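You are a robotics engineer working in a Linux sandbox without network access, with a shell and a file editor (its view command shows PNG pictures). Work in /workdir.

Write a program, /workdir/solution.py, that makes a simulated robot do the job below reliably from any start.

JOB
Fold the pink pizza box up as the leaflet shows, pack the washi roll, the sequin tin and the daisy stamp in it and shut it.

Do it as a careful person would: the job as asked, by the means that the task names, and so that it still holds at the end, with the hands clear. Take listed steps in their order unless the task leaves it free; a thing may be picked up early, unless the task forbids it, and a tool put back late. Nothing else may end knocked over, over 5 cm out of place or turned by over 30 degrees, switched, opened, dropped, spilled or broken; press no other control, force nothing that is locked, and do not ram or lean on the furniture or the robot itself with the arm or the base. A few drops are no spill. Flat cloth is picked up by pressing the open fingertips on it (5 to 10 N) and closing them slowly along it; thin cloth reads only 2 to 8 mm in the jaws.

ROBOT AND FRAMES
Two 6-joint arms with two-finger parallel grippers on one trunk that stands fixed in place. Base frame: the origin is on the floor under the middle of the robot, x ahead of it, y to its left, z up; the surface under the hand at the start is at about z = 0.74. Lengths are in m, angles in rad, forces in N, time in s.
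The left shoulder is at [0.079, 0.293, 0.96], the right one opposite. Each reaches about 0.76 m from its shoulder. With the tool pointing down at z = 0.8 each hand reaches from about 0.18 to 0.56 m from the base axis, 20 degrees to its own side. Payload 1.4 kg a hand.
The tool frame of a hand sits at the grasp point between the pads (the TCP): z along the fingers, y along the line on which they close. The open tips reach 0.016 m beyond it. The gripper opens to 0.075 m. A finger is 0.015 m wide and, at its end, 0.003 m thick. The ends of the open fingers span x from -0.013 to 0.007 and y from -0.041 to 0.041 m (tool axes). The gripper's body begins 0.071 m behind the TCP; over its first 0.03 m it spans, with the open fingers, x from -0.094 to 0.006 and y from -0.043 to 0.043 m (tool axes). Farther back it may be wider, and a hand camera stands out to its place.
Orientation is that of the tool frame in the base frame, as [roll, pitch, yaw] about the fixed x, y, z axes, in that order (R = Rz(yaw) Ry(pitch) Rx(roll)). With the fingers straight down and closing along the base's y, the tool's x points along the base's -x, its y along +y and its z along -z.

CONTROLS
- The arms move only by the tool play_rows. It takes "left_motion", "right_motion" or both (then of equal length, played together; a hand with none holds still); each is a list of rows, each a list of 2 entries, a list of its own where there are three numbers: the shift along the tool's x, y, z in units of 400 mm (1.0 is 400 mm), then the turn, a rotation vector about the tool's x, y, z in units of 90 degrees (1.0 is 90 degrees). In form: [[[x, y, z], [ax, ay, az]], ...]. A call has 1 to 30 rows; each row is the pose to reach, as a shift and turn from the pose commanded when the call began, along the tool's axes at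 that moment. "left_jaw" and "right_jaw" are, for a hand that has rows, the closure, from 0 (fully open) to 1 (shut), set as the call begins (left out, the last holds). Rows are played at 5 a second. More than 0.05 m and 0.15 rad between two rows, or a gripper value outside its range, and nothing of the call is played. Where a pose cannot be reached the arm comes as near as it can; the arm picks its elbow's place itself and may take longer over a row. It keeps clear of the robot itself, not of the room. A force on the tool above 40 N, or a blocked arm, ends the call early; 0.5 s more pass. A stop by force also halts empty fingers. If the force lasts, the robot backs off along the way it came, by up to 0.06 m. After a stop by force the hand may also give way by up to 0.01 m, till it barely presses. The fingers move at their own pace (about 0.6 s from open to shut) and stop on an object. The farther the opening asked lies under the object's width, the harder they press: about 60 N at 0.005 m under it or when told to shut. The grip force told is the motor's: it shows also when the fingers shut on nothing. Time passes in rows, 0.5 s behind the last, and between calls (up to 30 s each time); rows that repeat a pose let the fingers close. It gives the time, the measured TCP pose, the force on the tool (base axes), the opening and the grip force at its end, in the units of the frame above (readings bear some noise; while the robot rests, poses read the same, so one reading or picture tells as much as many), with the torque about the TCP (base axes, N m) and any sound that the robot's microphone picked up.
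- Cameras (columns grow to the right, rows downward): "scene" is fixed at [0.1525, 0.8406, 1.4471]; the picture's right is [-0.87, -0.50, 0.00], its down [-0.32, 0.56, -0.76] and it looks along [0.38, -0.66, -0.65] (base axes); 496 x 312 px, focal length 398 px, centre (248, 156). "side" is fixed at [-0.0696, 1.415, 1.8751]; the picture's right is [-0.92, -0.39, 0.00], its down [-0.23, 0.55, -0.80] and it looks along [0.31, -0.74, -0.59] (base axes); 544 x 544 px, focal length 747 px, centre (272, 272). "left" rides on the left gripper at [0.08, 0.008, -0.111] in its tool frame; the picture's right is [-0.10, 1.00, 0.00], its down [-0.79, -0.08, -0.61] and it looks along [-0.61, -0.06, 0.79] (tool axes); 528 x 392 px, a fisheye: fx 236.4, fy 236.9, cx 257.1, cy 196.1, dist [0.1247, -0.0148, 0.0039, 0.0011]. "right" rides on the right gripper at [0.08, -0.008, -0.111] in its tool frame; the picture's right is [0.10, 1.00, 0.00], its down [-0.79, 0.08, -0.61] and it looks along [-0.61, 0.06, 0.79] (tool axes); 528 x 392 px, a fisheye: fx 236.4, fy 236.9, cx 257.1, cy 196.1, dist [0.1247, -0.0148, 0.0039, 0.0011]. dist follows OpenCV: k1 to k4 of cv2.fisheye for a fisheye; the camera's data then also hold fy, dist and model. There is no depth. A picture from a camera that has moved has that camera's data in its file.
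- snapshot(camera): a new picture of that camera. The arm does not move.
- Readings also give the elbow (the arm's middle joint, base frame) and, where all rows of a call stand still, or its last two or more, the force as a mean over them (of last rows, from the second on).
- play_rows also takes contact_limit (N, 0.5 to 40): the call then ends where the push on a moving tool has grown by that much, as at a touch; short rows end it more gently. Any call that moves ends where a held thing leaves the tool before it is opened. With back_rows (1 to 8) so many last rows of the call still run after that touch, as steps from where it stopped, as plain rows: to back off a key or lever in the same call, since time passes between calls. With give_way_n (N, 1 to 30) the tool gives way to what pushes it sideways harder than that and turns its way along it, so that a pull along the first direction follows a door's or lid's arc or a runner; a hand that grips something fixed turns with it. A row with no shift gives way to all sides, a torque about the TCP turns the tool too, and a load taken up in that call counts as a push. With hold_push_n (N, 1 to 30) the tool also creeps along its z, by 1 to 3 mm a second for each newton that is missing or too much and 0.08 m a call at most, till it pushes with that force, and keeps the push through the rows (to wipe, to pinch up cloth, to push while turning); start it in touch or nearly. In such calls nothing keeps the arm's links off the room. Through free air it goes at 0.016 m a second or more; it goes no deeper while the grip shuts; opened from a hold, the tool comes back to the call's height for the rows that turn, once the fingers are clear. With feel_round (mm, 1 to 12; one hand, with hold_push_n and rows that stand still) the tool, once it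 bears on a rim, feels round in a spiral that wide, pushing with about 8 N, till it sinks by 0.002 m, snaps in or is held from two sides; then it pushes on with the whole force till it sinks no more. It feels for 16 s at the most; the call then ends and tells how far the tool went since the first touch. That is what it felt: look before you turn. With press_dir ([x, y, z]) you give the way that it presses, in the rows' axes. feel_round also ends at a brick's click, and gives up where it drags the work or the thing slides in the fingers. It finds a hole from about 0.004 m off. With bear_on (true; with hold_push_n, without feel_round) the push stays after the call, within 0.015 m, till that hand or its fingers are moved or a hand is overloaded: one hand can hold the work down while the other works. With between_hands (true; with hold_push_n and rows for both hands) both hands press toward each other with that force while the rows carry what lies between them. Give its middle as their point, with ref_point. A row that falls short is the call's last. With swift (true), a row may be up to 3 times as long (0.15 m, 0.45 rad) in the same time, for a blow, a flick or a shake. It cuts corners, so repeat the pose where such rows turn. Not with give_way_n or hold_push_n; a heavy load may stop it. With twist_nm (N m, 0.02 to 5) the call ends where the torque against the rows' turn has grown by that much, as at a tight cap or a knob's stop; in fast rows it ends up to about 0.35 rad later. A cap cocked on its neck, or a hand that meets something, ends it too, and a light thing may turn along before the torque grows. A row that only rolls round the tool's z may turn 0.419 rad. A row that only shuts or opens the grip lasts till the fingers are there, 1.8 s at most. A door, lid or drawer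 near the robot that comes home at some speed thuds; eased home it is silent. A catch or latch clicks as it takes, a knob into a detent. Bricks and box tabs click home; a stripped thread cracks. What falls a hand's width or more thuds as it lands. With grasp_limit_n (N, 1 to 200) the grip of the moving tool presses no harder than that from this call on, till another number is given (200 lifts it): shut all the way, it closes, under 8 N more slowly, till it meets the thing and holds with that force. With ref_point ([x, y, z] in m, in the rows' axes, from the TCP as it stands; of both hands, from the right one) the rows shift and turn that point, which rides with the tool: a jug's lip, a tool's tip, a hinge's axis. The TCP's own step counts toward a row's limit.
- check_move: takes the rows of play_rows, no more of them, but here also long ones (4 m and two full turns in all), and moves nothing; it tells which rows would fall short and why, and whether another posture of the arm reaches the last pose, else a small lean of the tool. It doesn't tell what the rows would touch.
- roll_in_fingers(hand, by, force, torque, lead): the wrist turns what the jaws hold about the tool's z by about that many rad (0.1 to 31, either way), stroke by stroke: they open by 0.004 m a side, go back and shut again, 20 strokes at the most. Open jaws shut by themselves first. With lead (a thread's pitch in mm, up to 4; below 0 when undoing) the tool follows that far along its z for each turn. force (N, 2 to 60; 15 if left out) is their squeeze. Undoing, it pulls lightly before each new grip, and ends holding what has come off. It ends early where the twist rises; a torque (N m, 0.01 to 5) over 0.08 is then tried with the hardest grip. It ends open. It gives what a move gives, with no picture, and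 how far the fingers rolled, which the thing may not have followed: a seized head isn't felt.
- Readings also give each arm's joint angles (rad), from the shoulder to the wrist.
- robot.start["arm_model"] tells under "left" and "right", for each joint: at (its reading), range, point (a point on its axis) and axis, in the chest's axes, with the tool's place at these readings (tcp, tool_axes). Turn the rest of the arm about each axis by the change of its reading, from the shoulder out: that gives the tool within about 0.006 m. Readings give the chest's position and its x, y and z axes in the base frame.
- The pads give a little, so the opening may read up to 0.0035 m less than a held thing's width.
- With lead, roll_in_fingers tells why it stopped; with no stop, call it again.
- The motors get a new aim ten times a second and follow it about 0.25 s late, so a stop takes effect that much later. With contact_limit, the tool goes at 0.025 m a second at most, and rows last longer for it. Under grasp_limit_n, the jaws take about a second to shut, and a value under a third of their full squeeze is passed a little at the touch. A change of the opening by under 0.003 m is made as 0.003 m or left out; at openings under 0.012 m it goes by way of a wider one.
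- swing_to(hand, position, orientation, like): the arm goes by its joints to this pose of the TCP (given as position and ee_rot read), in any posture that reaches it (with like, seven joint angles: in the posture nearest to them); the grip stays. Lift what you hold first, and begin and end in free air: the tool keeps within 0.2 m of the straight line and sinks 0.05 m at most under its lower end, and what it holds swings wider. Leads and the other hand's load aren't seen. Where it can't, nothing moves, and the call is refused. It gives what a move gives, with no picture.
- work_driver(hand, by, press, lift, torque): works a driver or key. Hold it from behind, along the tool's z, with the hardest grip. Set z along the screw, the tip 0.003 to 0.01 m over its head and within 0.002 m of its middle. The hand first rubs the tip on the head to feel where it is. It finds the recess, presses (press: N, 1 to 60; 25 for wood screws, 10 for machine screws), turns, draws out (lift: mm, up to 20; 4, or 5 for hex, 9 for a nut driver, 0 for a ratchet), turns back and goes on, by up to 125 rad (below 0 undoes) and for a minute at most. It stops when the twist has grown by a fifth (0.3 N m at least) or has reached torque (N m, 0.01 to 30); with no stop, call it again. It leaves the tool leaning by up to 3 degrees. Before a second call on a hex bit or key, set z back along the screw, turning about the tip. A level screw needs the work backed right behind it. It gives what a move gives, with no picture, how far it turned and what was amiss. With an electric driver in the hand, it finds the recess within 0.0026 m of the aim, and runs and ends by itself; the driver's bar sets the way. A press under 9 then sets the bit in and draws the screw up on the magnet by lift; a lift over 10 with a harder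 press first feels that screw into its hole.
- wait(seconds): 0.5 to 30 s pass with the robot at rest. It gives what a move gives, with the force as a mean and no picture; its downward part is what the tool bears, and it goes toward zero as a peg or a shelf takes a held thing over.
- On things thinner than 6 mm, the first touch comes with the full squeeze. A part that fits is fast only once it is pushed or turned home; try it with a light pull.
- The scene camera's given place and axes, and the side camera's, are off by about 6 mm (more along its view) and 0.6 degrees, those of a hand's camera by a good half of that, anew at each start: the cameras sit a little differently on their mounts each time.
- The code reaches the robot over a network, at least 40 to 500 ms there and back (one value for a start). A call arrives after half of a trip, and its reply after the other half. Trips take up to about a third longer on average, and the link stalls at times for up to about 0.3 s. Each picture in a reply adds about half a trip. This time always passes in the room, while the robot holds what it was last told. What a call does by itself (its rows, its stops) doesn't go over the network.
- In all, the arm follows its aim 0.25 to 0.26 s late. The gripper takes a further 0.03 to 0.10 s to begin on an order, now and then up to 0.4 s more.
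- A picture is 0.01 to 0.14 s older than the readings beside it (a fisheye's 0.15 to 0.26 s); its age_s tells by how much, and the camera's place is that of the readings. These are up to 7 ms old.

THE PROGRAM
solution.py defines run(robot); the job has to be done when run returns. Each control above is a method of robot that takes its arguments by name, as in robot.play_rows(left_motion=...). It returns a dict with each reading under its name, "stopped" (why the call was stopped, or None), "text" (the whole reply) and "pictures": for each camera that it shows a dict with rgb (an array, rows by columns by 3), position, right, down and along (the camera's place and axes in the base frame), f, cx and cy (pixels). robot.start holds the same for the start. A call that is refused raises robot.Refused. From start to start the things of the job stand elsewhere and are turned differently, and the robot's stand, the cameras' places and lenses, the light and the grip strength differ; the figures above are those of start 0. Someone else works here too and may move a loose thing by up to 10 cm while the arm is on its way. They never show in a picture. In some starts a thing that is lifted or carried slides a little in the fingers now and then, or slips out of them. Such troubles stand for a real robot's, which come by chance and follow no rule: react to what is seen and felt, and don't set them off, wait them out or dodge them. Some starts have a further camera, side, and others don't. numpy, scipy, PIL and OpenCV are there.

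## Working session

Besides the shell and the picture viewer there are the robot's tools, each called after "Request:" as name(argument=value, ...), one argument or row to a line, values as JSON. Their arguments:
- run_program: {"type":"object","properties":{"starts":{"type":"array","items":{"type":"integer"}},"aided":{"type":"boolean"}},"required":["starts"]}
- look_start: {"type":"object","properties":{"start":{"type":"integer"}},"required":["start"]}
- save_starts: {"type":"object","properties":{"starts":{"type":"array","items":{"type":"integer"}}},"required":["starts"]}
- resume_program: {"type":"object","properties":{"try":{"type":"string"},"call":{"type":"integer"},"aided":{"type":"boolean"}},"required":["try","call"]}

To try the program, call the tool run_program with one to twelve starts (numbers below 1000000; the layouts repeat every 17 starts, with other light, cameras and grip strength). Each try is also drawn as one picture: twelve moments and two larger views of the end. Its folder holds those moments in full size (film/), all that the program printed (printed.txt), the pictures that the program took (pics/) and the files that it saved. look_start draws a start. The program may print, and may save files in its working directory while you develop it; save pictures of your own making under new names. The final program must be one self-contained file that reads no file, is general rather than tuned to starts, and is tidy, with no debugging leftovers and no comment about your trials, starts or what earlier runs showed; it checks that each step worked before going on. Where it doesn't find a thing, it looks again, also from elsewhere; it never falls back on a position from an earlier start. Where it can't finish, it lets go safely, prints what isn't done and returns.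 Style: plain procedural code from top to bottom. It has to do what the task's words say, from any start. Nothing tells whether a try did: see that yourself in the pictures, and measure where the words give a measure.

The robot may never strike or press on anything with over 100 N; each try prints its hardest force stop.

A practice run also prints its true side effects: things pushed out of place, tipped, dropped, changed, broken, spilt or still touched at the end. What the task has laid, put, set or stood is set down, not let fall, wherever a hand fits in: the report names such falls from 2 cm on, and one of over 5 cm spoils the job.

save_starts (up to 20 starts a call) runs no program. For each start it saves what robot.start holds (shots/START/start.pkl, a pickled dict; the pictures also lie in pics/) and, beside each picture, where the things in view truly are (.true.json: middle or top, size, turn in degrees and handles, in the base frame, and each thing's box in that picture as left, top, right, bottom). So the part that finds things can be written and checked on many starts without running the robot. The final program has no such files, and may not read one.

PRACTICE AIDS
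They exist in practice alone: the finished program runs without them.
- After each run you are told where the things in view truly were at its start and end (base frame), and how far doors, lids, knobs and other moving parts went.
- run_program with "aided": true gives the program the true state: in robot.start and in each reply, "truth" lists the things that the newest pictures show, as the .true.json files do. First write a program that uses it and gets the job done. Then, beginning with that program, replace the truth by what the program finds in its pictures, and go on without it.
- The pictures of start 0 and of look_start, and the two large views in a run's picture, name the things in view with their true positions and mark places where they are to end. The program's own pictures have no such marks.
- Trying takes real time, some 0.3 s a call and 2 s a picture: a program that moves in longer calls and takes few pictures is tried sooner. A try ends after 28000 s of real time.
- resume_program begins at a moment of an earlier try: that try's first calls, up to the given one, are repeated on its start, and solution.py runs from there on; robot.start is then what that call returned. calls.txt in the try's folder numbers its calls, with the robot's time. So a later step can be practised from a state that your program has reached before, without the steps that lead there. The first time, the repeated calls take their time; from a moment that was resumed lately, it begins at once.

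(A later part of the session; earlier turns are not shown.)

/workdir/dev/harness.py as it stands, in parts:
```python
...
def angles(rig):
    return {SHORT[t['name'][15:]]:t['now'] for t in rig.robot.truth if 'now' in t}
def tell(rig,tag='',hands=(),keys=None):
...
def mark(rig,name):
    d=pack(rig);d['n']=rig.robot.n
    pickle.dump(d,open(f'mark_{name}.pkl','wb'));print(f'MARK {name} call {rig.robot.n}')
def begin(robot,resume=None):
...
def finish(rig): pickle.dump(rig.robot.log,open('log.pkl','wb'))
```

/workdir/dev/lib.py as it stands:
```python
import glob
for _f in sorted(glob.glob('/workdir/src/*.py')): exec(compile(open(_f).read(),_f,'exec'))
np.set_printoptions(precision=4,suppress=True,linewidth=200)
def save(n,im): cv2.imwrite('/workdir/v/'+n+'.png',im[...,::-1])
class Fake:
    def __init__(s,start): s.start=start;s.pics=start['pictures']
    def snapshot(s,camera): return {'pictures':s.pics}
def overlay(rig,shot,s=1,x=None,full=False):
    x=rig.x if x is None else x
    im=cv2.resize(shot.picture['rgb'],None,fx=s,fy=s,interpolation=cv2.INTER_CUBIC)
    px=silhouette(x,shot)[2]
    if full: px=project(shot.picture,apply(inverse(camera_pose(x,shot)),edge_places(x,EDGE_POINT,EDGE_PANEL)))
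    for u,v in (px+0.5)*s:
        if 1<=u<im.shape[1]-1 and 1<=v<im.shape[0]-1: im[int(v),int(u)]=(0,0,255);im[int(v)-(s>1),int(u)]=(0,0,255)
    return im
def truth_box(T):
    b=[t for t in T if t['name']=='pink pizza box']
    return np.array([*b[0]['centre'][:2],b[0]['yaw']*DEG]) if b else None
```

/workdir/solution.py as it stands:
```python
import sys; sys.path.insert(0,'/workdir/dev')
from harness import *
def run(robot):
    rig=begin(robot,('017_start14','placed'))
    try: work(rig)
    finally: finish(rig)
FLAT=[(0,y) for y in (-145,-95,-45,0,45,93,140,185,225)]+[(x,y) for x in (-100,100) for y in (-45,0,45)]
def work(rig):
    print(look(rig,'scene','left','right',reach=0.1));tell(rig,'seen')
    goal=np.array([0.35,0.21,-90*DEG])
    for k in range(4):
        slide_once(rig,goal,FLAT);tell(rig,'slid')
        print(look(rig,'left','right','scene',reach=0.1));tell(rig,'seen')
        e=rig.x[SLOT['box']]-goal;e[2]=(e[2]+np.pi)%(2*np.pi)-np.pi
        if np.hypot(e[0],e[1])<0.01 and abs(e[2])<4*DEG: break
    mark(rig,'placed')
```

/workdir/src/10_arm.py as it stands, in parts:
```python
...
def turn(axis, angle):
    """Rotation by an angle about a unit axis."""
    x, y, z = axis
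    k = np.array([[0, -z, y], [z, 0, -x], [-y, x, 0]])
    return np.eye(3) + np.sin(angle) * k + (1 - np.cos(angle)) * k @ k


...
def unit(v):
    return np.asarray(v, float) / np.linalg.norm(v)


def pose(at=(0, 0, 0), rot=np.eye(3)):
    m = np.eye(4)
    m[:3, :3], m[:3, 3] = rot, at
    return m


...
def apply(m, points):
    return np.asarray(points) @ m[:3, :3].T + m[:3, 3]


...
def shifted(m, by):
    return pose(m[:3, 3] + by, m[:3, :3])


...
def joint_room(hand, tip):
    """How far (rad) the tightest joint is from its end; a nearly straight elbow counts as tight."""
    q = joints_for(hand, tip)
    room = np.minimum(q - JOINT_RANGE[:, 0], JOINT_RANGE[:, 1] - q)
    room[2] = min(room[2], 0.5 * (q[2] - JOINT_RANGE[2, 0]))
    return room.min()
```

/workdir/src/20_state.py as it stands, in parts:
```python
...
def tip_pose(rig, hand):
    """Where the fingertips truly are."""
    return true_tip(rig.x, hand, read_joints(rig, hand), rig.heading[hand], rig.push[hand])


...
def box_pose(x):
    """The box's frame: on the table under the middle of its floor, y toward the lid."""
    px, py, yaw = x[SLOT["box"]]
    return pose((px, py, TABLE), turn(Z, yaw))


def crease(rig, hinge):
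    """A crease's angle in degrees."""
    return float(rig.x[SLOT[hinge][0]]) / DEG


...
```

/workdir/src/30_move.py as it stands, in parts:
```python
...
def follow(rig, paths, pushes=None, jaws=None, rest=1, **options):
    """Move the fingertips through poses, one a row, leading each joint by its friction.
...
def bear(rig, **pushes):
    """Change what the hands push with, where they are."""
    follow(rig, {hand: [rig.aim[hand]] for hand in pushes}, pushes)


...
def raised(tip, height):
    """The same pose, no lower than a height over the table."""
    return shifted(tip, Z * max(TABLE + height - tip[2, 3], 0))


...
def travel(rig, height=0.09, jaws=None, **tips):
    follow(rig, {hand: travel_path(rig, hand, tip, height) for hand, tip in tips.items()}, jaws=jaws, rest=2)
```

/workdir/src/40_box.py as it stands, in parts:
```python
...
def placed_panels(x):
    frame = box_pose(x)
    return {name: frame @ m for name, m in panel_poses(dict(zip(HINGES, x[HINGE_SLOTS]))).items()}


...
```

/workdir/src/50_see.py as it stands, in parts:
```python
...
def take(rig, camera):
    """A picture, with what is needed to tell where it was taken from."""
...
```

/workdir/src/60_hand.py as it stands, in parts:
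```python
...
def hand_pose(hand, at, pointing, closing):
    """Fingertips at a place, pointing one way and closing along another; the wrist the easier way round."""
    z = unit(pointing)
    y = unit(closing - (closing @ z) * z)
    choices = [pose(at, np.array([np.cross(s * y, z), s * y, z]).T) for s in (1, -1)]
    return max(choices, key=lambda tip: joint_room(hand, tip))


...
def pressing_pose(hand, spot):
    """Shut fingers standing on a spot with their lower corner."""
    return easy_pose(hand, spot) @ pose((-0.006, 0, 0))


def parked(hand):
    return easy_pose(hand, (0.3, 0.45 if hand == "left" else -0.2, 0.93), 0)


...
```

Request:
resume_program(
  try="017_start14",
  call=28,
  aided=true,
)

```text
start 14: the program ran to its end; ended at 151 s after 43 calls; force stops 0; side effects: none; picture: runs/020_start14/film.png
truly, at the start (base frame, m): pink pizza box middle [0.46, 0.279, 0.741], turned -160.0 degrees; washi roll middle [0.593, -0.082, 0.752], turned 99.0 degrees; pink pizza box inside top [0.461, 0.277, 0.743], turned -160.0 degrees; sequin tin middle [0.518, -0.07, 0.752], turned 111.0 degrees; daisy stamp middle [0.45, -0.101, 0.753], turned 91.0 degrees; pink pizza box right back ear middle [0.398, 0.157, 0.741], turned to 0.0 degrees (shut 90.0, open 0.0); pink pizza box right side middle [0.366, 0.244, 0.741], turned to -0.0 degrees (shut 90.0, open 0.0); goods tray middle [0.52, -0.082, 0.746], turned 99.0 degrees; pink pizza box right lid wing middle [0.439, 0.075, 0.741], turned to 0.0 degrees (shut 90.0, open 0.0); pink pizza box right front ear middle [0.333, 0.333, 0.741], turned to -0.0 degrees (shut 90.0, open 0.0); pink pizza box back wall middle [0.492, 0.191, 0.741], turned to -0.0 degrees (shut 90.0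, open 0.0); pink pizza box lid flap middle [0.551, 0.03, 0.741], turned to 0.0 degrees (shut 90.0, open 0.0); pink pizza box lid middle [0.522, 0.108, 0.741], turned to 0.0 degrees (shut 90.0, open 0.0); pink pizza box front wall middle [0.428, 0.366, 0.741], turned to -0.0 degrees (shut 90.0, open 0.0); pink pizza box wall top middle [0.419, 0.392, 0.741], turned to -0.0 degrees (shut 90.0, open 0.0); pink pizza box inner wall middle [0.41, 0.417, 0.741], turned to 0.0 degrees (shut 90.0, open 0.0)
truly, at the end (base frame, m): pink pizza box middle [0.357, 0.208, 0.742], turned -95.0 degrees; washi roll middle [0.593, -0.082, 0.752], turned 99.0 degrees; pink pizza box inside top [0.359, 0.208, 0.743], turned -95.0 degrees; sequin tin middle [0.518, -0.07, 0.752], turned 111.0 degrees; daisy stamp middle [0.45, -0.101, 0.753], turned 91.0 degrees; pink pizza box right side middle [0.349, 0.107, 0.742], turned to -0.0 degrees (shut 90.0, open 0.0); pink pizza box left side middle [0.365, 0.308, 0.742], turned to -0.0 degrees (shut 90.0, open 0.0); pink pizza box left front ear middle [0.27, 0.316, 0.742], turned to 0.4 degrees (shut 90.0, open 0.0); pink pizza box right front ear middle [0.254, 0.115, 0.742], turned to 0.2 degrees (shut 90.0, open 0.0); pink pizza box right back ear middle [0.441, 0.1, 0.742], turned to 0.3 degrees (shut 90.0, open 0.0); pink pizza box left back ear middle [0.457, 0.3, 0.742], turned to 0.8 degrees (shut 90.0, open 0.0); pink pizza box front wall middle [0.264, 0.215, 0.742], turned to 0.0 degrees (shut 90.0, open 0.0); pink pizza box back wall middle [0.45, 0.2, 0.742], turned to -0.0 degrees (shut 90.0, open 0.0); pink pizza box wall top middle [0.237, 0.218, 0.742], turned to -0.0 degrees (shut 90.0, open 0.0); pink pizza box inner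 wall middle [0.21, 0.22, 0.742], turned to 0.0 degrees (shut 90.0, open 0.0); pink pizza box right lid wing middle [0.533, 0.103, 0.742], turned to 0.0 degrees (shut 90.0, open 0.0)
truly, parts that move: pink pizza box right back ear turns from 90 (shut) to 0 (open) degrees: 0 at the start, 0 to 0.3 on the way, 0.3 at the end; pink pizza box right side turns from 90 (shut) to 0 (open) degrees: -0 at the start, -0.1 to -0 on the way, -0 at the end; pink pizza box right lid wing turns from 90 (shut) to 0 (open) degrees: 0 at the start, 0 to 0.1 on the way, 0 at the end; pink pizza box right front ear turns from 90 (shut) to 0 (open) degrees: -0 at the start, -0 to 0.2 on the way, 0.2 at the end; pink pizza box back wall turns from 90 (shut) to 0 (open) degrees: -0 at the start, -0 to -0 on the way, -0 at the end; pink pizza box lid flap turns from 90 (shut) to 0 (open) degrees: 0 at the start, 0 to 0 on the way, 0 at the end; pink pizza box lid turns from 90 (shut) to 0 (open) degrees: 0 at the start, 0 to 0 on the way, 0 at the end; pink pizza box front wall turns from 90 (shut) to 0 (open) degrees: -0 at the start, -0 to -0 on the way, 0 at the end
0.8504983388704319
[31 76s] seen  box 387,248,-120 est+4+1+1
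{'left': array([-0.1   ,  0.    ,  0.0028]), 'right': array([0.1   , 0.    , 0.0028])} 16 16 [350. 210. -90.]
[38 98s] slid  box 364,215,-100 est-14-5+10
0.7871621621621622
[41 98s] seen  box 364,215,-100 est+3+1+0
{'left': array([-0.1   ,  0.    ,  0.0028]), 'right': array([0.1   , 0.    , 0.0028])} 6 6 [350. 210. -90.]
[48 116s] slid  box 357,210,-96 est-7+0+6
0.7837837837837838
[51 116s] seen  box 357,210,-96 est+3+1+0
{'left': array([-0.1   ,  0.    ,  0.0028]), 'right': array([0.1   , 0.    , 0.0028])} 3 3 [350. 210. -90.]
[58 134s] slid  box 356,209,-95 est-6+1+5
0.7837837837837838
[61 134s] seen  box 356,209,-95 est+4+1+0
{'left': array([-0.1   ,  0.    ,  0.0028]), 'right': array([0.1   , 0.    , 0.0028])} 3 3 [350. 210. -90.]
[68 150s] slid  box 357,208,-95 est-7+2+5
0.7601351351351351
[71 150s] seen  box 357,208,-95 est+3+1+1
MARK placed call 71
```

```bash
cd /workdir; cat $(ls -d runs/* | tail -1)/printed.txt
```

```text
0.8504983388704319
[31 76s] seen  box 387,248,-120 est+4+1+1
{'left': array([-0.1   ,  0.    ,  0.0028]), 'right': array([0.1   , 0.    , 0.0028])} 16 16 [350. 210. -90.]
[38 98s] slid  box 364,215,-100 est-14-5+10
0.7871621621621622
[41 98s] seen  box 364,215,-100 est+3+1+0
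{'left': array([-0.1   ,  0.    ,  0.0028]), 'right': array([0.1   , 0.    , 0.0028])} 6 6 [350. 210. -90.]
[48 116s] slid  box 357,210,-96 est-7+0+6
0.7837837837837838
[51 116s] seen  box 357,210,-96 est+3+1+0
{'left': array([-0.1   ,  0.    ,  0.0028]), 'right': array([0.1   , 0.    , 0.0028])} 3 3 [350. 210. -90.]
[58 134s] slid  box 356,209,-95 est-6+1+5
0.7837837837837838
[61 134s] seen  box 356,209,-95 est+4+1+0
{'left': array([-0.1   ,  0.    ,  0.0028]), 'right': array([0.1   , 0.    , 0.0028])} 3 3 [350. 210. -90.]
[68 150s] slid  box 357,208,-95 est-7+2+5
0.7601351351351351
[71 150s] seen  box 357,208,-95 est+3+1+1
MARK placed call 71
```

```bash
cd /workdir; cat runs/013_start8/solution.py; cat runs/013_start8/printed.txt; cat runs/014_start8/solution.py; cat runs/014_start8/printed.txt
```

```text
import sys; sys.path.insert(0,'/workdir/dev')
from harness import *
def run(robot):
    rig=begin(robot,('007_start8','held'))
    try: work(rig)
    finally: finish(rig)
def work(rig):
    B=box_pose(rig.x);bx=B[:3,0];by=B[:3,1]
    P=lambda x,y,z:apply(B,np.array([x,y,z])*MM)
    R=rig.aim['right'][:3,:3]
    go(rig,'right',pose(P(35,0,15),R));go(rig,'right',pose(P(90,5,15),R),pose(P(90,5,3),R),step=0.01)
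    follow(rig,{'right':[rig.aim['right']]},push={'right':-Z*16},rest=2);tell(rig,'hold',['right'])
    jaw=0.6
    for lean,F,H,rho,psi in ((25,7,12,20,-20),):
        m0=hand_pose('left',P(0,0,0),bx*np.sin(lean*DEG)-Z*np.cos(lean*DEG),bx)[:3,:3]
        sy=np.sign(m0[:,1]@bx);sx=np.sign(m0[:,0]@by);print('cam side along by',sx)
        A=np.array([-0.006,-sy*0.0375*(1-jaw),0])  # corner on the body side
        def L(x,z,rho=0,psi=8):
            # rho>0 raises A; psi>0 brings A forward
            r=turn(Z,sx*psi*DEG)@turn(bx,-sx*rho*DEG)@m0
            return pose(P(x,0,z)-r@A,r)
        def st(t=''):
            m=tip_pose(rig,'left');p=apply(inverse(B)@m,A)*1e3;q=apply(inverse(B)@m,A*(-1,1,1))*1e3;f=B[:3,:3].T@rig.reply['left_wrist_force']
            tell(rig,f"{t} A {p.round(1)} B {q.round(1)} F{f.round(0)}")
        go(rig,'left',L(-136,15),jaw=jaw,rest=3)
        go(rig,'left',L(-133,0),step=0.005,push=-Z*4,rest=2);st()
        go(rig,'left',L(-124.8,0),step=0.002,push=-Z*3+bx*3);st()
        go(rig,'left',L(-124.8,0),push=-Z*1+bx*F);st()
        go(rig,'left',L(-124.8,H/2),step=0.002,push=bx*F);st('up')
        go(rig,'left',L(-124.8,H),step=0.002,push=bx*F);st('up')
        go(rig,'left',L(-124.8,H,rho),swing=0.05,push=bx*F);st('roll')
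        go(rig,'left',L(-124.8,H,rho,psi),swing=0.05,push=bx*F);st('yaw')
        take(rig,'scene');take(rig,'left')
        go(rig,'left',L(-118,H,rho,psi),step=0.002,push=bx*F);st('in')
        go(rig,'left',L(-110,H,rho,psi),step=0.002,push=bx*F);st('in')
        take(rig,'scene');take(rig,'left')
        mark(rig,'under')
[31 68s] hold  box 382,125,-89 |r at 90,1,4.6 err -0.1,-3.5,1.6 F [ 1. -0. 24.]
cam side along by -1.0
[33 72s]  A [-136.7   -0.7    1.4] B [-138.3  -12.5    1.4] F[-2.  2. 10.]  box 382,125,-89
[34 74s]  A [-126.     0.2    1.5] B [-127.5  -11.7    1.4] F[-6.  1.  5.]  box 382,125,-89
[35 75s]  A [-125.5   -0.7    1.1] B [-127.2  -12.6    1.1] F[-6. -3.  4.]  box 382,125,-89
[36 77s] up A [-125.3   -1.2    4.6] B [-127.   -13.1    4.7] F[-5.  1. -2.]  box 382,125,-89 tilt 1
[37 79s] up A [-125.1   -1.3   11. ] B [-126.8  -13.2   11.1] F[-5.  1. -2.] Rs=2 box 382,125,-89 tilt 2
[38 81s] roll A [-125.    -0.1   11.9] B [-126.5  -11.3    7.8] F[-6.  3. -2.] Rs=3 bw=1 box 382,125,-89 tilt 3
[39 84s] yaw A [-127.7   -0.    10.9] B [-124.   -10.6    6.7] F[-10.   3.  -1.] Ls=1 Rs=2 box 382,125,-89 tilt 2
[42 87s] in A [-127.3   -0.2   10. ] B [-123.5  -10.8    5.7] F[-11.  -1.  -1.] Ls=1 Rs=2 box 382,125,-89 tilt 2
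[43 89s] in A [-126.8   -0.2    8.5] B [-123.   -10.8    4.1] F[-12.  -3.   1.] Ls=1 Rs=2 box 382,124,-89 tilt 2
MARK under call 45
import sys; sys.path.insert(0,'/workdir/dev')
from harness import *
def run(robot):
    rig=begin(robot,('013_start8','under'))
    try: work(rig)
    finally: finish(rig)
def work(rig):
    B=box_pose(rig.x);bx=B[:3,0];by=B[:3,1]
    P=lambda x,y,z:apply(B,np.array([x,y,z])*MM)
    jaw=0.6
    def rot(lean): return hand_pose('left',P(-100,0,10),bx*np.sin(lean*DEG)-Z*np.cos(lean*DEG),bx)[:3,:3]
    sy=np.sign(rot(25)[:,1]@bx)
    A=np.array([0,-sy*0.0375*(1-jaw),0])
    def L(x,z,lean): r=rot(lean);return pose(P(x,-5,z)-r@A,r)
    def st(t=''):
        m=tip_pose(rig,'left');p=apply(inverse(B)@m,A)*1e3;f=B[:3,:3].T@rig.reply['left_wrist_force']
        tell(rig,f"{t} {p.round(1)} F{f.round(0)} FR{(B[:3,:3].T@rig.reply['right_wrist_force']).round(0)}")
    m=rig.aim['left'];Bc=A+(0.006,0,0)
    r=turn(by,-22*DEG)@m[:3,:3]
    print((B[:3,:3].T@m[:3,:3]).round(2),(B[:3,:3].T@r).round(2))
    go(rig,'left',pose(P(-121,-11,7)-m[:3,:3]@Bc,m[:3,:3]),push=bx*5);st()
    go(rig,'left',pose(P(-120,-11,9)-r@Bc,r),push=bx*5,swing=0.05);st('lean')
    go(rig,'left',pose(P(-112,-11,9)-r@Bc,r),push=bx*5,step=0.002);st('in')
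    go(rig,'left',L(-114,9,55),swing=0.05);st('flat')
    R=rig.aim['right'][:3,:3]
    go(rig,'right',pose(P(90,5,25),R));go(rig,'right',pose(P(0,5,25),R),pose(P(0,5,3),R),step=0.01);st('moved')
    follow(rig,{'right':[rig.aim['right']]},push={'right':-Z*16},rest=2);st('hold')
    def arc(a,r=38):
        c,s=np.cos(a*DEG),np.sin(a*DEG)
        return L(-76.5-r*c-1.4*s,1.4+r*s-1.4*c,np.interp(a,[40,70],[55,40]))
    now=15
    for a in (20,30,45,25,10,60,75,90,70,55,40,105,120,135,115,100,85,70):
        go(rig,'left',*[arc(t) for t in np.linspace(now,a,5)[1:]],step=0.005);now=a;st(f'arc {a}')
        if a in (90,135): take(rig,'scene')
    rig.reply=rig.robot.wait(seconds=20);st('wait')
    take(rig,'scene')
    mark(rig,'folded')
[[ 0.32 -0.9   0.29]
 [-0.88 -0.17  0.44]
 [-0.34 -0.4  -0.85]] [[ 0.43 -0.69  0.59]
 [-0.88 -0.17  0.44]
 [-0.2  -0.71 -0.68]]
[46 91s]  [-124.9   -5.7    7. ] F[-3. -2.  2.] FR[ 2. -1. 23.] Ls=1 Rs=2 box 382,124,-89 tilt 2
[47 94s] lean [-117.    -8.8   10.1] F[-1. -0.  2.] FR[ 2. -1. 23.] Ls=2 Rs=5 bw=2 box 382,124,-89 tilt 5
[48 95s] in [-103.7  -14.6   11.9] F[-3.  3. -2.] FR[ 1. -1. 25.] Ls=2 Rs=9 bw=2 Rw=1 box 382,123,-89 tilt 9
[49 99s] flat [-115.2   -2.7    6.2] F[ 1. -3.  0.] FR[ 1. -2. 24.] Ls=2 Rs=3 fw=1 Rw=1 box 382,124,-89 tilt 3
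[51 105s] moved [-114.6   -5.3    6.8] F[ 1. -3.  0.] FR[ 3. -1.  6.] Ls=7 Rs=2 box 378,119,-89 tilt 1
[52 107s] hold [-114.8   -5.3    5.7] F[ 0. -4.  0.] FR[ 1. -2. 22.] Ls=10 Rs=1 box 378,119,-89
[53 109s] arc 20 [-114.7   -6.8    7.1] F[-3.  4. -6.] FR[-1. -2. 22.] Ls=11 Rs=1 box 378,119,-89
[54 111s] arc 30 [-114.4   -6.7    9.9] F[-4.  3. -7.] FR[ 1. -2. 23.] Ls=14 Rs=1 box 378,119,-89
[55 113s] arc 45 [-113.1   -6.9   14.4] F[-4.  3. -5.] FR[ 1. -1. 23.] Ls=20 Rs=1 box 378,119,-89
[56 114s] arc 25 [-118.    -7.1    8.2] F[ 1. -3.  2.] FR[ 1. -2. 22.] Ls=10 Rs=1 box 378,119,-89
[57 116s] arc 10 [-116.6   -6.6    3.5] F[ 2. -4.  3.] FR[ 0. -3. 23.] Ls=6 Rs=1 box 378,119,-89
[58 119s] arc 60 [-110.7   -7.6   21.7] F[-5.  3. -4.] FR[-0. -1. 22.] Ls=29 Rs=1 box 378,119,-89
[59 121s] arc 75 [-104.9   -7.3   29.1] F[-6.  2. -2.] FR[ 0. -2. 23.] Ls=41 Rs=1 box 378,119,-89
[60 122s] arc 90 [-93.   -6.1  30.6] F[-6.  3. -2.] FR[ 0. -1. 23.] Ls=54 Rs=1 box 378,119,-89
[62 125s] arc 70 [-98.4  -6.9  28.6] F[ 0. -4. -1.] FR[ 1. -2. 23.] Ls=48 Rs=1 box 378,119,-89
[63 126s] arc 55 [-104.4   -7.    25.6] F[ 2. -3. -1.] FR[ 1. -2. 24.] Ls=40 Rs=1 box 378,119,-89
[64 128s] arc 40 [-108.3   -6.5   20.3] F[ 1. -3.  2.] FR[ 1. -2. 23.] Ls=30 Rs=1 box 378,119,-89
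[65 132s] arc 105 [-86.8  -6.2  29.2] F[-8.  3. -2.] FR[ 1. -3. 23.] Ls=60 Rs=1 box 378,119,-89
[66 134s] arc 120 [-79.1  -5.5  26.3] F[-8. -1.  3.] FR[ 1. -2. 23.] Ls=73 Rs=1 box 378,119,-89
[67 135s] arc 135 [-69.4  -5.5  24. ] F[-7. -1.  6.] FR[ 0. -2. 24.] Ls=97 Rs=1 box 378,119,-89
[69 138s] arc 115 [-74.6  -5.9  26.8] F[-2. -1. -3.] FR[ 1. -2. 22.] Ls=83 Rs=1 box 378,119,-89
[70 139s] arc 100 [-79.9  -6.1  31.3] F[-0. -1. -4.] FR[ 1. -2. 23.] Ls=76 Rs=1 box 378,119,-89
[71 141s] arc 85 [-86.2  -6.   34.3] F[ 1. -4.  0.] FR[ 2. -1. 23.] Ls=69 Rs=1 box 378,119,-89
[72 143s] arc 70 [-94.   -5.7  33.4] F[ 2. -4.  0.] FR[ 1. -2. 22.] Ls=58 Rs=1 box 378,119,-89
[73 164s] wait [-94.4  -5.3  33.6] F[ 0. -3.  1.] FR[ 0. -2. 22.] Ls=57 Rs=1 box 378,119,-89
MARK folded call 74
```

```bash
cd /workdir; cat > src/70_fold.py <<'E'
# ---------------------------------------------------------------- working on panels

JAW_SPAN = 0.075
SET_SHARE = 0.59


def jaw_for(gap):
    return 1 - gap / JAW_SPAN


def other(hand):
    return "left" if hand == "right" else "right"


def bent(rig, angles, place=None):
    """The unknowns with some creases at other angles (degrees), and perhaps the box at another place."""
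    x = rig.x.copy()
    for hinge, angle in angles.items():
        x[SLOT[hinge]] = angle * DEG
    if place is not None:
        x[SLOT["box"]] = place
    return x


def states(a, b, step=5 * DEG):
    """The box's states on the way from a (left out) to b."""
    change = np.abs(b - a)
    count = int(max(change[HINGE_SLOTS].max() / step, (change[SLOT["box"]] / (0.01, 0.01, 0.06)).max())) + 1
    return np.linspace(a, b, count + 1)[1:]


def grip_on(panel, at, pointing, side):
    """A hand's pose on a panel, in the flat blank's frame (mm); side tells which way round the hand is."""
    z = unit([*pointing, 0])
    return SimpleNamespace(panel=panel, pose=pose(np.array([*at, 0]) * MM, np.array([np.cross(side * Z, z), side * Z, z]).T))


def gripping(x, grip):
    return placed_panels(x)[grip.panel] @ grip.pose


def backed(tip, distance):
    return tip @ pose((0, 0, -distance))


def bend(rig, hand, grip, angles, place=None, push=None):
    """Take a pinched panel to new crease angles, or slide the box by it."""
    goal = bent(rig, angles, place)
    follow(rig, {hand: [gripping(x, grip) for x in states(rig.x, goal)]}, None if push is None else {hand: push})
    rig.x = goal


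def set_jaw(rig, hand, gap, rows=5):
    follow(rig, {hand: [rig.aim[hand]]}, jaws={hand: jaw_for(gap)}, rest=rows)


def let_go(rig, hand, back=0.04):
    bear(rig, **{hand: NO_PUSH})
    set_jaw(rig, hand, 0.03, 3)
    go(rig, hand, backed(rig.aim[hand], back), step=0.01)


def hold_down(rig, hand, spot, force):
    """Press shut fingers on a spot (mm, in the box's frame)."""
    tip = pressing_pose(hand, apply(box_pose(rig.x), np.array([*spot, 2.8]) * MM))
    travel(rig, jaws={hand: 1}, **{hand: shifted(tip, 0.015 * Z)})
    go(rig, hand, tip, step=0.004)
    bear(rig, **{hand: -force * Z})


def lift_off(rig, hand, height=0.09):
    bear(rig, **{hand: NO_PUSH})
    go(rig, hand, raised(rig.aim[hand], height), step=0.012)


def shovel(hand, at, inward, lean, gap):
    """The hand leaning back from a level direction, with its lower fingertip at a place."""
    pointing = inward * np.sin(lean * DEG) - Z * np.cos(lean * DEG)
    upward = inward * np.cos(lean * DEG) + Z * np.sin(lean * DEG)
    return hand_pose(hand, at + upward * gap / 2, pointing, upward)


def get_under(rig, hand, edge, inward):
    """Raise a flat edge by friction with one corner of a fingertip, and swing the other corner under it."""
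    gap = 0.03
    plain = shovel(hand, edge, inward, 25, gap)[:3, :3]
    along = np.cross(Z, inward)
    lower, side = -np.sign(plain[:, 1] @ inward), np.sign(plain[:, 0] @ along)

    def corner(which, ahead, up, roll, yaw, lean=0):
        rot = turn(along, -lean * DEG) @ turn(Z, side * yaw * DEG) @ turn(inward, -side * roll * DEG) @ plain
        at = edge + (ahead * inward + up * Z + (which + 1) * 5.5 * side * along) * MM
        return pose(at - rot @ (which * 0.006, lower * gap / 2, 0), rot)

    travel(rig, jaws={hand: jaw_for(gap)}, **{hand: corner(-1, -12, 15, 0, 8)})
    go(rig, hand, corner(-1, -9, 0, 0, 8), step=0.005, push=-4 * Z, rest=2)
    go(rig, hand, corner(-1, 0, 0, 0, 8), step=0.002, push=3 * inward - 3 * Z)
    bear(rig, **{hand: 7 * inward})
    go(rig, hand, corner(-1, 0, 12, 0, 8), corner(-1, 0, 12, 20, 8), corner(-1, 0, 12, 20, -20), step=0.002, swing=0.05)
    go(rig, hand, corner(1, 5, 9, 20, -20, 22), corner(1, 13, 9, 20, -20, 22), step=0.002, swing=0.05, push=3 * inward)


def tilt_by(rig, hand, grip, hinge, angle):
    """Lean a pinched wall outward about its crease, which raises the far part of the box."""
    go_to = bent(rig, {hinge: crease(rig, hinge) - angle})
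    go(rig, hand, gripping(go_to, grip), swing=0.05)


def sweep(rig, hand, panel, spot, angles, inward, leans, force, gap=0.035):
    """Push a panel round with the lower fingertip on its outer face."""
    steps = states(rig.x, bent(rig, angles))
    frames = [placed_panels(x)[panel] for x in steps]
    path = [shovel(hand, apply(frame, (spot[0] * MM, spot[1] * MM, -BOARD / 2)), inward, lean, gap)
            for frame, lean in zip(frames, np.linspace(*leans, len(frames)))]
    pushes = [frame[:3, 2] * force * min((k + 1) / 3, 1) + rig.push[hand] * max(1 - (k + 1) / 3, 0) for k, frame in enumerate(frames)]
    follow(rig, {hand: path}, {hand: pushes}, {hand: jaw_for(gap)})
    rig.x = steps[-1]
E
cat > solution.py <<'E'
import sys; sys.path.insert(0,'/workdir/dev')
from harness import *
def run(robot):
    rig=begin(robot,('020_start14','placed'))
    try: work(rig)
    finally: finish(rig)
def work(rig):
    B=box_pose(rig.x);bx=B[:3,0];by=B[:3,1]
    P=lambda x,y,z:apply(B,np.array([x,y,z])*MM)
    hold_down(rig,'right',(95,5),16);tell(rig,'hold',['right'])
    get_under(rig,'left',P(-124.8,5,0),bx);tell(rig,'under',['left'])
    grip=max([grip_on('left side',(-108,0),(1,0),s) for s in (1,-1)],key=lambda g:joint_room('left',gripping(bent(rig,{'left side':35}),g)))
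    rig.x=bent(rig,{'left side':35})
    go(rig,'left',gripping(rig.x,grip),swing=0.05,step=0.004,push=NO_PUSH);tell(rig,'pose',['left'])
    lift_off(rig,'right');travel(rig,right=parked('right'));tell(rig,'off',['left'])
    set_jaw(rig,'left',0);tell(rig,'pinch',['left']);print(rig.reply['left_finger_gap'],rig.reply['left_gripper_force'])
    for a in (90,130,143):
        bend(rig,'left',grip,{'left side':a},push=-3*Z);tell(rig,f'bend {a}',['left'])
    take(rig,'scene')
    rig.robot.wait(seconds=10)
    bend(rig,'left',grip,{'left side':84},push=-8*Z);tell(rig,f'back',['left'])
    mark(rig,'left_up')
    for t in (8,12,16,20):
        tilt_by(rig,'left',grip,'left side',t);tell(rig,f'tilt {t}',['left'])
    take(rig,'scene')
E
```

```text
(no output)
```

Request:
resume_program(
  try="020_start14",
  call=71,
  aided=true,
)

```text
start 14: the program ran to its end; ended at 217 s after 25 calls; force stops 0; side effects: none; picture: runs/021_start14/film.png
truly, at the start (base frame, m): pink pizza box middle [0.46, 0.279, 0.741], turned -160.0 degrees; washi roll middle [0.593, -0.082, 0.752], turned 99.0 degrees; pink pizza box inside top [0.461, 0.277, 0.743], turned -160.0 degrees; sequin tin middle [0.518, -0.07, 0.752], turned 111.0 degrees; daisy stamp middle [0.45, -0.101, 0.753], turned 91.0 degrees; pink pizza box right back ear middle [0.398, 0.157, 0.741], turned to 0.0 degrees (shut 90.0, open 0.0); pink pizza box right side middle [0.366, 0.244, 0.741], turned to -0.0 degrees (shut 90.0, open 0.0); goods tray middle [0.52, -0.082, 0.746], turned 99.0 degrees; pink pizza box right lid wing middle [0.439, 0.075, 0.741], turned to 0.0 degrees (shut 90.0, open 0.0); pink pizza box right front ear middle [0.333, 0.333, 0.741], turned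 to -0.0 degrees (shut 90.0, open 0.0); pink pizza box back wall middle [0.492, 0.191, 0.741], turned to -0.0 degrees (shut 90.0, open 0.0); pink pizza box lid flap middle [0.551, 0.03, 0.741], turned to 0.0 degrees (shut 90.0, open 0.0); pink pizza box lid middle [0.522, 0.108, 0.741], turned to 0.0 degrees (shut 90.0, open 0.0); pink pizza box front wall middle [0.428, 0.366, 0.741], turned to -0.0 degrees (shut 90.0, open 0.0); pink pizza box wall top middle [0.419, 0.392, 0.741], turned to -0.0 degrees (shut 90.0, open 0.0); pink pizza box inner wall middle [0.41, 0.417, 0.741], turned to 0.0 degrees (shut 90.0, open 0.0)
truly, at the end (base frame, m): pink pizza box middle [0.356, 0.208, 0.741], turned -95.0 degrees; washi roll middle [0.593, -0.082, 0.752], turned 99.0 degrees; pink pizza box inside top [0.358, 0.208, 0.743], turned -95.0 degrees; sequin tin middle [0.518, -0.07, 0.752], turned 111.0 degrees; daisy stamp middle [0.45, -0.101, 0.753], turned 91.0 degrees; pink pizza box left side middle [0.364, 0.308, 0.742], turned to 0.1 degrees (shut 90.0, open 0.0); pink pizza box left back ear middle [0.457, 0.301, 0.742], turned to 0.7 degrees (shut 90.0, open 0.0); pink pizza box left front ear middle [0.27, 0.316, 0.742], turned to 0.4 degrees (shut 90.0, open 0.0); pink pizza box back wall middle [0.449, 0.201, 0.742], turned to 0.0 degrees (shut 90.0, open 0.0); pink pizza box front wall middle [0.263, 0.216, 0.742], turned to 0.1 degrees (shut 90.0, open 0.0); pink pizza box wall top middle [0.236, 0.218, 0.742], turned to -0.0 degrees (shut 90.0, open 0.0); pink pizza box left lid wing middle [0.547, 0.283, 0.742], turned to 0.0 degrees (shut 90.0, open 0.0); pink pizza box inner wall middle [0.209, 0.22, 0.742], turned to -0.0 degrees (shut 90.0, open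 0.0); pink pizza box right side middle [0.348, 0.108, 0.741], turned to -0.0 degrees (shut 90.0, open 0.0); pink pizza box lid middle [0.537, 0.194, 0.742], turned to -0.0 degrees (shut 90.0, open 0.0); pink pizza box right back ear middle [0.441, 0.101, 0.742], turned to 0.3 degrees (shut 90.0, open 0.0)
truly, parts that move: pink pizza box right back ear turns from 90 (shut) to 0 (open) degrees: 0 at the start, 0 to 0.3 on the way, 0.3 at the end; pink pizza box right side turns from 90 (shut) to 0 (open) degrees: -0 at the start, -0.1 to -0 on the way, -0 at the end; pink pizza box right lid wing turns from 90 (shut) to 0 (open) degrees: 0 at the start, 0 to 0.1 on the way, 0.1 at the end; pink pizza box right front ear turns from 90 (shut) to 0 (open) degrees: -0 at the start, -0 to 0.2 on the way, 0.2 at the end; pink pizza box back wall turns from 90 (shut) to 0 (open) degrees: -0 at the start, -0 to 0.1 on the way, 0 at the end; pink pizza box lid flap turns from 90 (shut) to 0 (open) degrees: 0 at the start, 0 to 0 on the way, 0 at the end; pink pizza box lid turns from 90 (shut) to 0 (open) degrees: 0 at the start, 0 to 0 on the way, -0 at the end; pink pizza box front wall turns from 90 (shut) to 0 (open) degrees: -0 at the start, -0 to 0.1 on the way, 0.1 at the end
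[74 158s] hold  box 357,208,-95 est+3+1+1 |r at 89,5,5.8 err -1.7,-2.8,0.7 F [ 0 -1 21]
[80 175s] under  box 357,208,-95 est+3+1+1 |l at -89,-5,24.4 err 14.8,-7.0,3.7 F [-3  1 -3]
[81 178s] pose  box 357,208,-95 est+3+1+1 |l at -100,3,21.6 err 2.4,2.6,2.2 F [ 4 -3  2]
[84 187s] off  box 357,208,-95 est+3+1+1 |l at -100,1,21.7 err 2.2,0.6,2.3 F [ 1 -2  3]
[85 189s] pinch  box 357,208,-95 est+3+1+1 |l at -101,-1,19.7 err 1.4,-1.2,0.2 F [ 1 -2  2]
0.0 44.8
[86 192s] bend 90  box 357,208,-95 est+3+1+1 |l at -76,-1,27.4 err 0.8,-0.7,-5.5 F [ 0  5 -1]
[87 195s] bend 130  box 357,208,-95 est+3+1+1 |l at -50,0,15.3 err 6.7,0.4,-10.3 F [-3 -3  1]
[88 197s] bend 143  box 357,208,-95 est+3+1+1 |l at -45,2,9.7 err 6.3,1.8,-10.7 F [-2 -2  2]
[91 211s] back  box 356,208,-95 est+4+1+1 |l at -83,-3,19.4 err -3.3,-3.4,-13.3 F [ 1 -4  0]
MARK left_up call 91
[92 213s] tilt 8  box 356,208,-95 est+4+1+1 |l at -89,-2,16.9 err -5.3,-2.2,-15.1 F [ 1 -4  1]
[93 214s] tilt 12  box 356,208,-95 est+4+1+1 |l at -94,-0,15.5 err -7.4,-0.4,-15.9 F [ 2 -4  2]
[94 215s] tilt 16  box 356,208,-95 est+4+1+1 |l at -97,1,12.8 err -8.8,1.2,-17.8 F [ 2 -3  1]
[95 217s] tilt 20  box 356,208,-95 est+4+1+1 |l at -100,1,11.1 err -9.9,0.8,-18.6 F [ 2 -4  1]
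```

```bash
cd /workdir; cat >> dev/harness.py <<'E'
def tz(rig,name):
    t=[t for t in rig.robot.truth if t['name']=='pink pizza box '+name]
    return round((t[0]['centre'][2]-TABLE)*1e3) if t else None
E
cat > solution.py <<'E'
import sys; sys.path.insert(0,'/workdir/dev')
from harness import *
def run(robot):
    rig=begin(robot,('020_start14','placed'))
    try: work(rig)
    finally: finish(rig)
def attempt(rig,hand,edge,inward,lean0,down,F,yaw0):
    gap = 0.03
    plain = shovel(hand, edge, inward, lean0, gap)[:3, :3]
    along = np.cross(Z, inward)
    lower, side = -np.sign(plain[:, 1] @ inward), np.sign(plain[:, 0] @ along)
    def corner(which, ahead, up, roll, yaw, lean=0):
        rot = turn(along, -lean * DEG) @ turn(Z, side * yaw * DEG) @ turn(inward, -side * roll * DEG) @ plain
        at = edge + (ahead * inward + up * Z + (which + 1) * 5.5 * side * along) * MM
        return pose(at - rot @ (which * 0.006, lower * gap / 2, 0), rot)
    out=[]
    def st(t):
        p=(apply(tip_pose(rig,hand),(-0.006,lower*gap/2,0))-edge)*1e3
        out.append(f"{t}({p@inward:.1f},{p[2]:.1f})z{tz(rig,'left side')}")
    travel(rig,0.03, jaws={hand: jaw_for(gap)}, **{hand: corner(-1, -14, 15, 0, yaw0)})
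    go(rig, hand, corner(-1, -12, 0, 0, yaw0), step=0.005, push=-down * Z, rest=2);st('dn')
    go(rig, hand, corner(-1, 0, 0, 0, yaw0), step=0.002, push=3 * inward - down * Z);st('in')
    bear(rig, **{hand: F * inward-down*Z});st('F')
    bear(rig, **{hand: F * inward});st('F0')
    go(rig, hand, corner(-1, 0, 6, 0, yaw0), step=0.002);st('up')
    go(rig, hand, corner(-1, 0, 12, 0, yaw0), step=0.002);st('up')
    go(rig, hand, corner(-1, 0, 12, 20, yaw0), swing=0.05);st('roll')
    go(rig, hand, corner(-1, 0, 12, 20, -20), swing=0.05);st('yaw')
    go(rig, hand, corner(1, 5, 9, 20, -20, 47-lean0), step=0.002, swing=0.05, push=3 * inward);st('lean')
    go(rig, hand, corner(1, 13, 9, 20, -20, 47-lean0), step=0.002, swing=0.05);st('in')
    print(lean0,down,F,yaw0,' '.join(out))
    go(rig,hand,corner(-1,-25,20,0,0),push=NO_PUSH)
def work(rig):
    B=box_pose(rig.x);bx=B[:3,0];by=B[:3,1]
    P=lambda x,y,z:apply(B,np.array([x,y,z])*MM)
    hold_down(rig,'right',(95,5),16);tell(rig,'hold',['right'])
    for a in ((25,4,7,8),(25,4,7,15),(15,4,7,12),(35,4,7,12),(45,4,7,12),(25,4,5,12),(25,2,9,12)):
        attempt(rig,'left',P(-124.8,5,0),bx,*a)
    tell(rig)
E
```

```text
(no output)
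```

Request:
resume_program(
  try="020_start14",
  call=71,
  aided=true,
)

```text
start 14: the program ran to its end; ended at 327 s after 87 calls; force stops 0; side effects: swap box right side is still touched; picture: runs/022_start14/film.png
truly, at the start (base frame, m): pink pizza box middle [0.46, 0.279, 0.741], turned -160.0 degrees; washi roll middle [0.593, -0.082, 0.752], turned 99.0 degrees; pink pizza box inside top [0.461, 0.277, 0.743], turned -160.0 degrees; sequin tin middle [0.518, -0.07, 0.752], turned 111.0 degrees; daisy stamp middle [0.45, -0.101, 0.753], turned 91.0 degrees; pink pizza box right back ear middle [0.398, 0.157, 0.741], turned to 0.0 degrees (shut 90.0, open 0.0); pink pizza box right side middle [0.366, 0.244, 0.741], turned to -0.0 degrees (shut 90.0, open 0.0); goods tray middle [0.52, -0.082, 0.746], turned 99.0 degrees; pink pizza box right lid wing middle [0.439, 0.075, 0.741], turned to 0.0 degrees (shut 90.0, open 0.0); pink pizza box right front ear middle [0.333, 0.333, 0.741], turned to -0.0 degrees (shut 90.0, open 0.0); pink pizza box back wall middle [0.492, 0.191, 0.741], turned to -0.0 degrees (shut 90.0, open 0.0); pink pizza box lid flap middle [0.551, 0.03, 0.741], turned to 0.0 degrees (shut 90.0, open 0.0); pink pizza box lid middle [0.522, 0.108, 0.741], turned to 0.0 degrees (shut 90.0, open 0.0); pink pizza box front wall middle [0.428, 0.366, 0.741], turned to -0.0 degrees (shut 90.0, open 0.0); pink pizza box wall top middle [0.419, 0.392, 0.741], turned to -0.0 degrees (shut 90.0, open 0.0); pink pizza box inner wall middle [0.41, 0.417, 0.741], turned to 0.0 degrees (shut 90.0, open 0.0)
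truly, at the end (base frame, m): pink pizza box middle [0.356, 0.206, 0.742], turned -94.0 degrees; washi roll middle [0.593, -0.082, 0.752], turned 99.0 degrees; pink pizza box inside top [0.358, 0.206, 0.743], turned -94.0 degrees; sequin tin middle [0.518, -0.07, 0.752], turned 111.0 degrees; daisy stamp middle [0.45, -0.101, 0.753], turned 91.0 degrees; pink pizza box right side middle [0.349, 0.105, 0.741], turned to 0.0 degrees (shut 90.0, open 0.0); pink pizza box left side middle [0.364, 0.306, 0.742], turned to 1.2 degrees (shut 90.0, open 0.0); pink pizza box right back ear middle [0.441, 0.099, 0.742], turned to 0.4 degrees (shut 90.0, open 0.0); pink pizza box right front ear middle [0.254, 0.112, 0.742], turned to 0.3 degrees (shut 90.0, open 0.0); pink pizza box left back ear middle [0.456, 0.299, 0.742], turned to 0.6 degrees (shut 90.0, open 0.0); pink pizza box left front ear middle [0.269, 0.313, 0.742], turned to 0.3 degrees (shut 90.0, open 0.0); pink pizza box back wall middle [0.449, 0.199, 0.742], turned to 0.1 degrees (shut 90.0, open 0.0); pink pizza box front wall middle [0.263, 0.213, 0.742], turned to 0.7 degrees (shut 90.0, open 0.0); pink pizza box wall top middle [0.236, 0.215, 0.742], turned to -0.0 degrees (shut 90.0, open 0.0); pink pizza box inner wall middle [0.209, 0.217, 0.742], turned to -0.0 degrees (shut 90.0, open 0.0); pink pizza box right lid wing middle [0.533, 0.102, 0.742], turned to 1.4 degrees (shut 90.0, open 0.0)
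truly, parts that move: pink pizza box right back ear turns from 90 (shut) to 0 (open) degrees: 0 at the start, 0 to 0.4 on the way, 0.4 at the end; pink pizza box right side turns from 90 (shut) to 0 (open) degrees: -0 at the start, -0 to 7.5 on the way, 0 at the end; pink pizza box right lid wing turns from 90 (shut) to 0 (open) degrees: 0 at the start, 0 to 1.4 on the way, 1.4 at the end; pink pizza box right front ear turns from 90 (shut) to 0 (open) degrees: -0 at the start, -0 to 0.3 on the way, 0.3 at the end; pink pizza box back wall turns from 90 (shut) to 0 (open) degrees: -0 at the start, -0 to 2 on the way, 0.1 at the end; pink pizza box lid flap turns from 90 (shut) to 0 (open) degrees: 0 at the start, 0 to 0 on the way, 0 at the end; pink pizza box lid turns from 90 (shut) to 0 (open) degrees: 0 at the start, 0 to 0 on the way, 0 at the end; pink pizza box front wall turns from 90 (shut) to 0 (open) degrees: -0 at the start, -0 to 0.8 on the way, 0.7 at the end
[74 158s] hold  box 357,208,-95 est+3+1+1 |r at 89,5,5.9 err -0.9,-3.2,0.8 F [ 2 -2 21]
25 4 7 8 dn(-14.7,4.2)z2 in(-8.6,3.9)z2 F(-1.1,4.5)z2 F0(-1.3,4.4)z2 up(-1.1,4.8)z2 up(-1.0,10.1)z6 roll(34.4,16.4)z2 yaw(37.2,12.7)z2 lean(13.7,12.4)z2 in(22.3,13.4)z2
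25 4 7 15 dn(-12.9,4.3)z2 in(-8.3,4.0)z2 F(-1.4,4.2)z2 F0(-1.5,4.0)z2 up(-1.4,6.1)z3 up(-1.2,9.9)z7 roll(0.4,11.6)z10 yaw(-3.1,12.0)z11 lean(2.9,8.9)z12 in(4.7,8.6)z14
15 4 7 12 dn(-12.2,3.6)z2 in(-8.9,3.2)z2 F(-1.5,3.5)z2 F0(-1.3,3.5)z2 up(-1.1,5.1)z3 up(-1.2,10.2)z8 roll(0.6,11.1)z10 yaw(-3.4,12.0)z11 lean(0.9,8.5)z11 in(11.5,8.7)z21
35 4 7 12 dn(-13.4,4.9)z2 in(-9.4,4.6)z2 F(-0.3,4.8)z2 F0(-0.5,4.5)z2 up(-0.4,4.7)z2 up(-0.5,7.5)z4 roll(1.5,11.6)z9 yaw(9.9,12.5)z23 lean(12.4,10.5)z20 in(17.5,12.3)z25
45 4 7 12 dn(-14.8,5.8)z2 in(-10.1,6.1)z2 F(0.9,5.7)z2 F0(0.5,5.4)z2 up(1.9,7.2)z2 up(29.9,25.3)z2 roll(28.4,22.0)z2 yaw(33.4,18.1)z2 lean(19.6,17.7)z2 in(24.9,16.4)z2
25 4 5 12 dn(-12.2,4.2)z2 in(-9.1,4.0)z2 F(0.8,4.2)z2 F0(0.6,4.1)z2 up(0.7,4.3)z2 up(1.0,10.1)z6 roll(25.2,14.8)z2 yaw(26.4,11.7)z2 lean(13.1,12.3)z2 in(22.2,12.7)z2
25 2 9 12 dn(-13.9,4.0)z2 in(1.2,4.3)z2 F(-0.2,4.0)z2 F0(-0.4,4.0)z2 up(-0.4,4.1)z2 up(0.1,11.4)z8 roll(2.0,11.7)z10 yaw(-1.6,12.1)z11 lean(2.7,9.4)z11 in(11.9,9.4)z20
[158 327s]  Ls=1 Rw=1 box 356,206,-94 est+4+3-0
```

```bash
cd /workdir; cat > solution.py <<'E'
import sys; sys.path.insert(0,'/workdir/dev')
from harness import *
def run(robot):
    rig=begin(robot,('020_start14','placed'))
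    try: work(rig)
    finally: finish(rig)
rng=np.random.default_rng(1)
def attempt(rig,hand,edge,inward,lean0,F,yaw0,H,roll,mode):
    gap = 0.03
    inward=turn(Z,rng.normal()*3*DEG)@inward
    edge=edge+inward*rng.normal()*0.002+np.cross(Z,inward)*rng.normal()*0.015
    plain = turn(inward,rng.normal()*2*DEG)@shovel(hand, edge, inward, lean0, gap)[:3, :3]
    along = np.cross(Z, inward)
    lower, side = -np.sign(plain[:, 1] @ inward), np.sign(plain[:, 0] @ along)
    def corner(ahead, up, roll, yaw, lean=0):
        rot = turn(along, -lean * DEG) @ turn(Z, side * yaw * DEG) @ turn(inward, -side * roll * DEG) @ plain
        at = edge + (ahead * inward + up * Z) * MM
        return pose(at - rot @ (-0.006, lower * gap / 2, 0), rot)
    out=[]
    def st(t): out.append(f"{tz(rig,'left side')}")
    travel(rig,0.02, jaws={hand: jaw_for(gap)}, **{hand: corner(-14, 12, 0, yaw0)})
    go(rig, hand, corner(-12, 0, 0, yaw0), step=0.005, push=-4 * Z)
    edge[2]=apply(tip_pose(rig,hand),(-0.006,lower*gap/2,0))[2]-0.001
    go(rig, hand, corner(0, 0, 0, yaw0), step=0.003, push=F * inward - 3 * Z)
    if mode==0:
        go(rig, hand, corner(0, H, 0, yaw0), step=0.003,push=F*inward);st('')
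        go(rig, hand, corner(0, H, roll, yaw0),corner(0, H, roll, -20), swing=0.06);st('')
    else:
        go(rig, hand, corner(0, H, roll, yaw0), step=0.003,swing=0.06,push=F*inward);st('')
        go(rig, hand, corner(0, H, roll, -20), swing=0.06);st('')
    go(rig, hand, corner(5, H, roll, -20, 50-lean0), corner(12, H, roll, -20, 50-lean0), step=0.002, swing=0.06, push=3 * inward);st('in')
    go(rig,hand,corner(-25,15,0,0),push=NO_PUSH)
    return '/'.join(out)
def work(rig):
    hold_down(rig,'right',(95,5),24);tell(rig,'hold',['right'])
    for a in ((15,10,15,14,20,0),(15,10,15,14,20,1),(25,10,15,14,20,1),(8,10,15,14,20,1),(15,7,15,14,20,1),(15,10,15,20,20,1)):
        o=[]
        for k in range(5):
            rig.x[SLOT['box']]=truth_box(rig.robot.truth)+[.003,.001,0]
            B=box_pose(rig.x);bx=B[:3,0]
            o.append(attempt(rig,'left',apply(B,np.array([-124.8,5,0])*MM),bx,*a))
        print(a,o)
    tell(rig)
E
```

```text
(no output)
```

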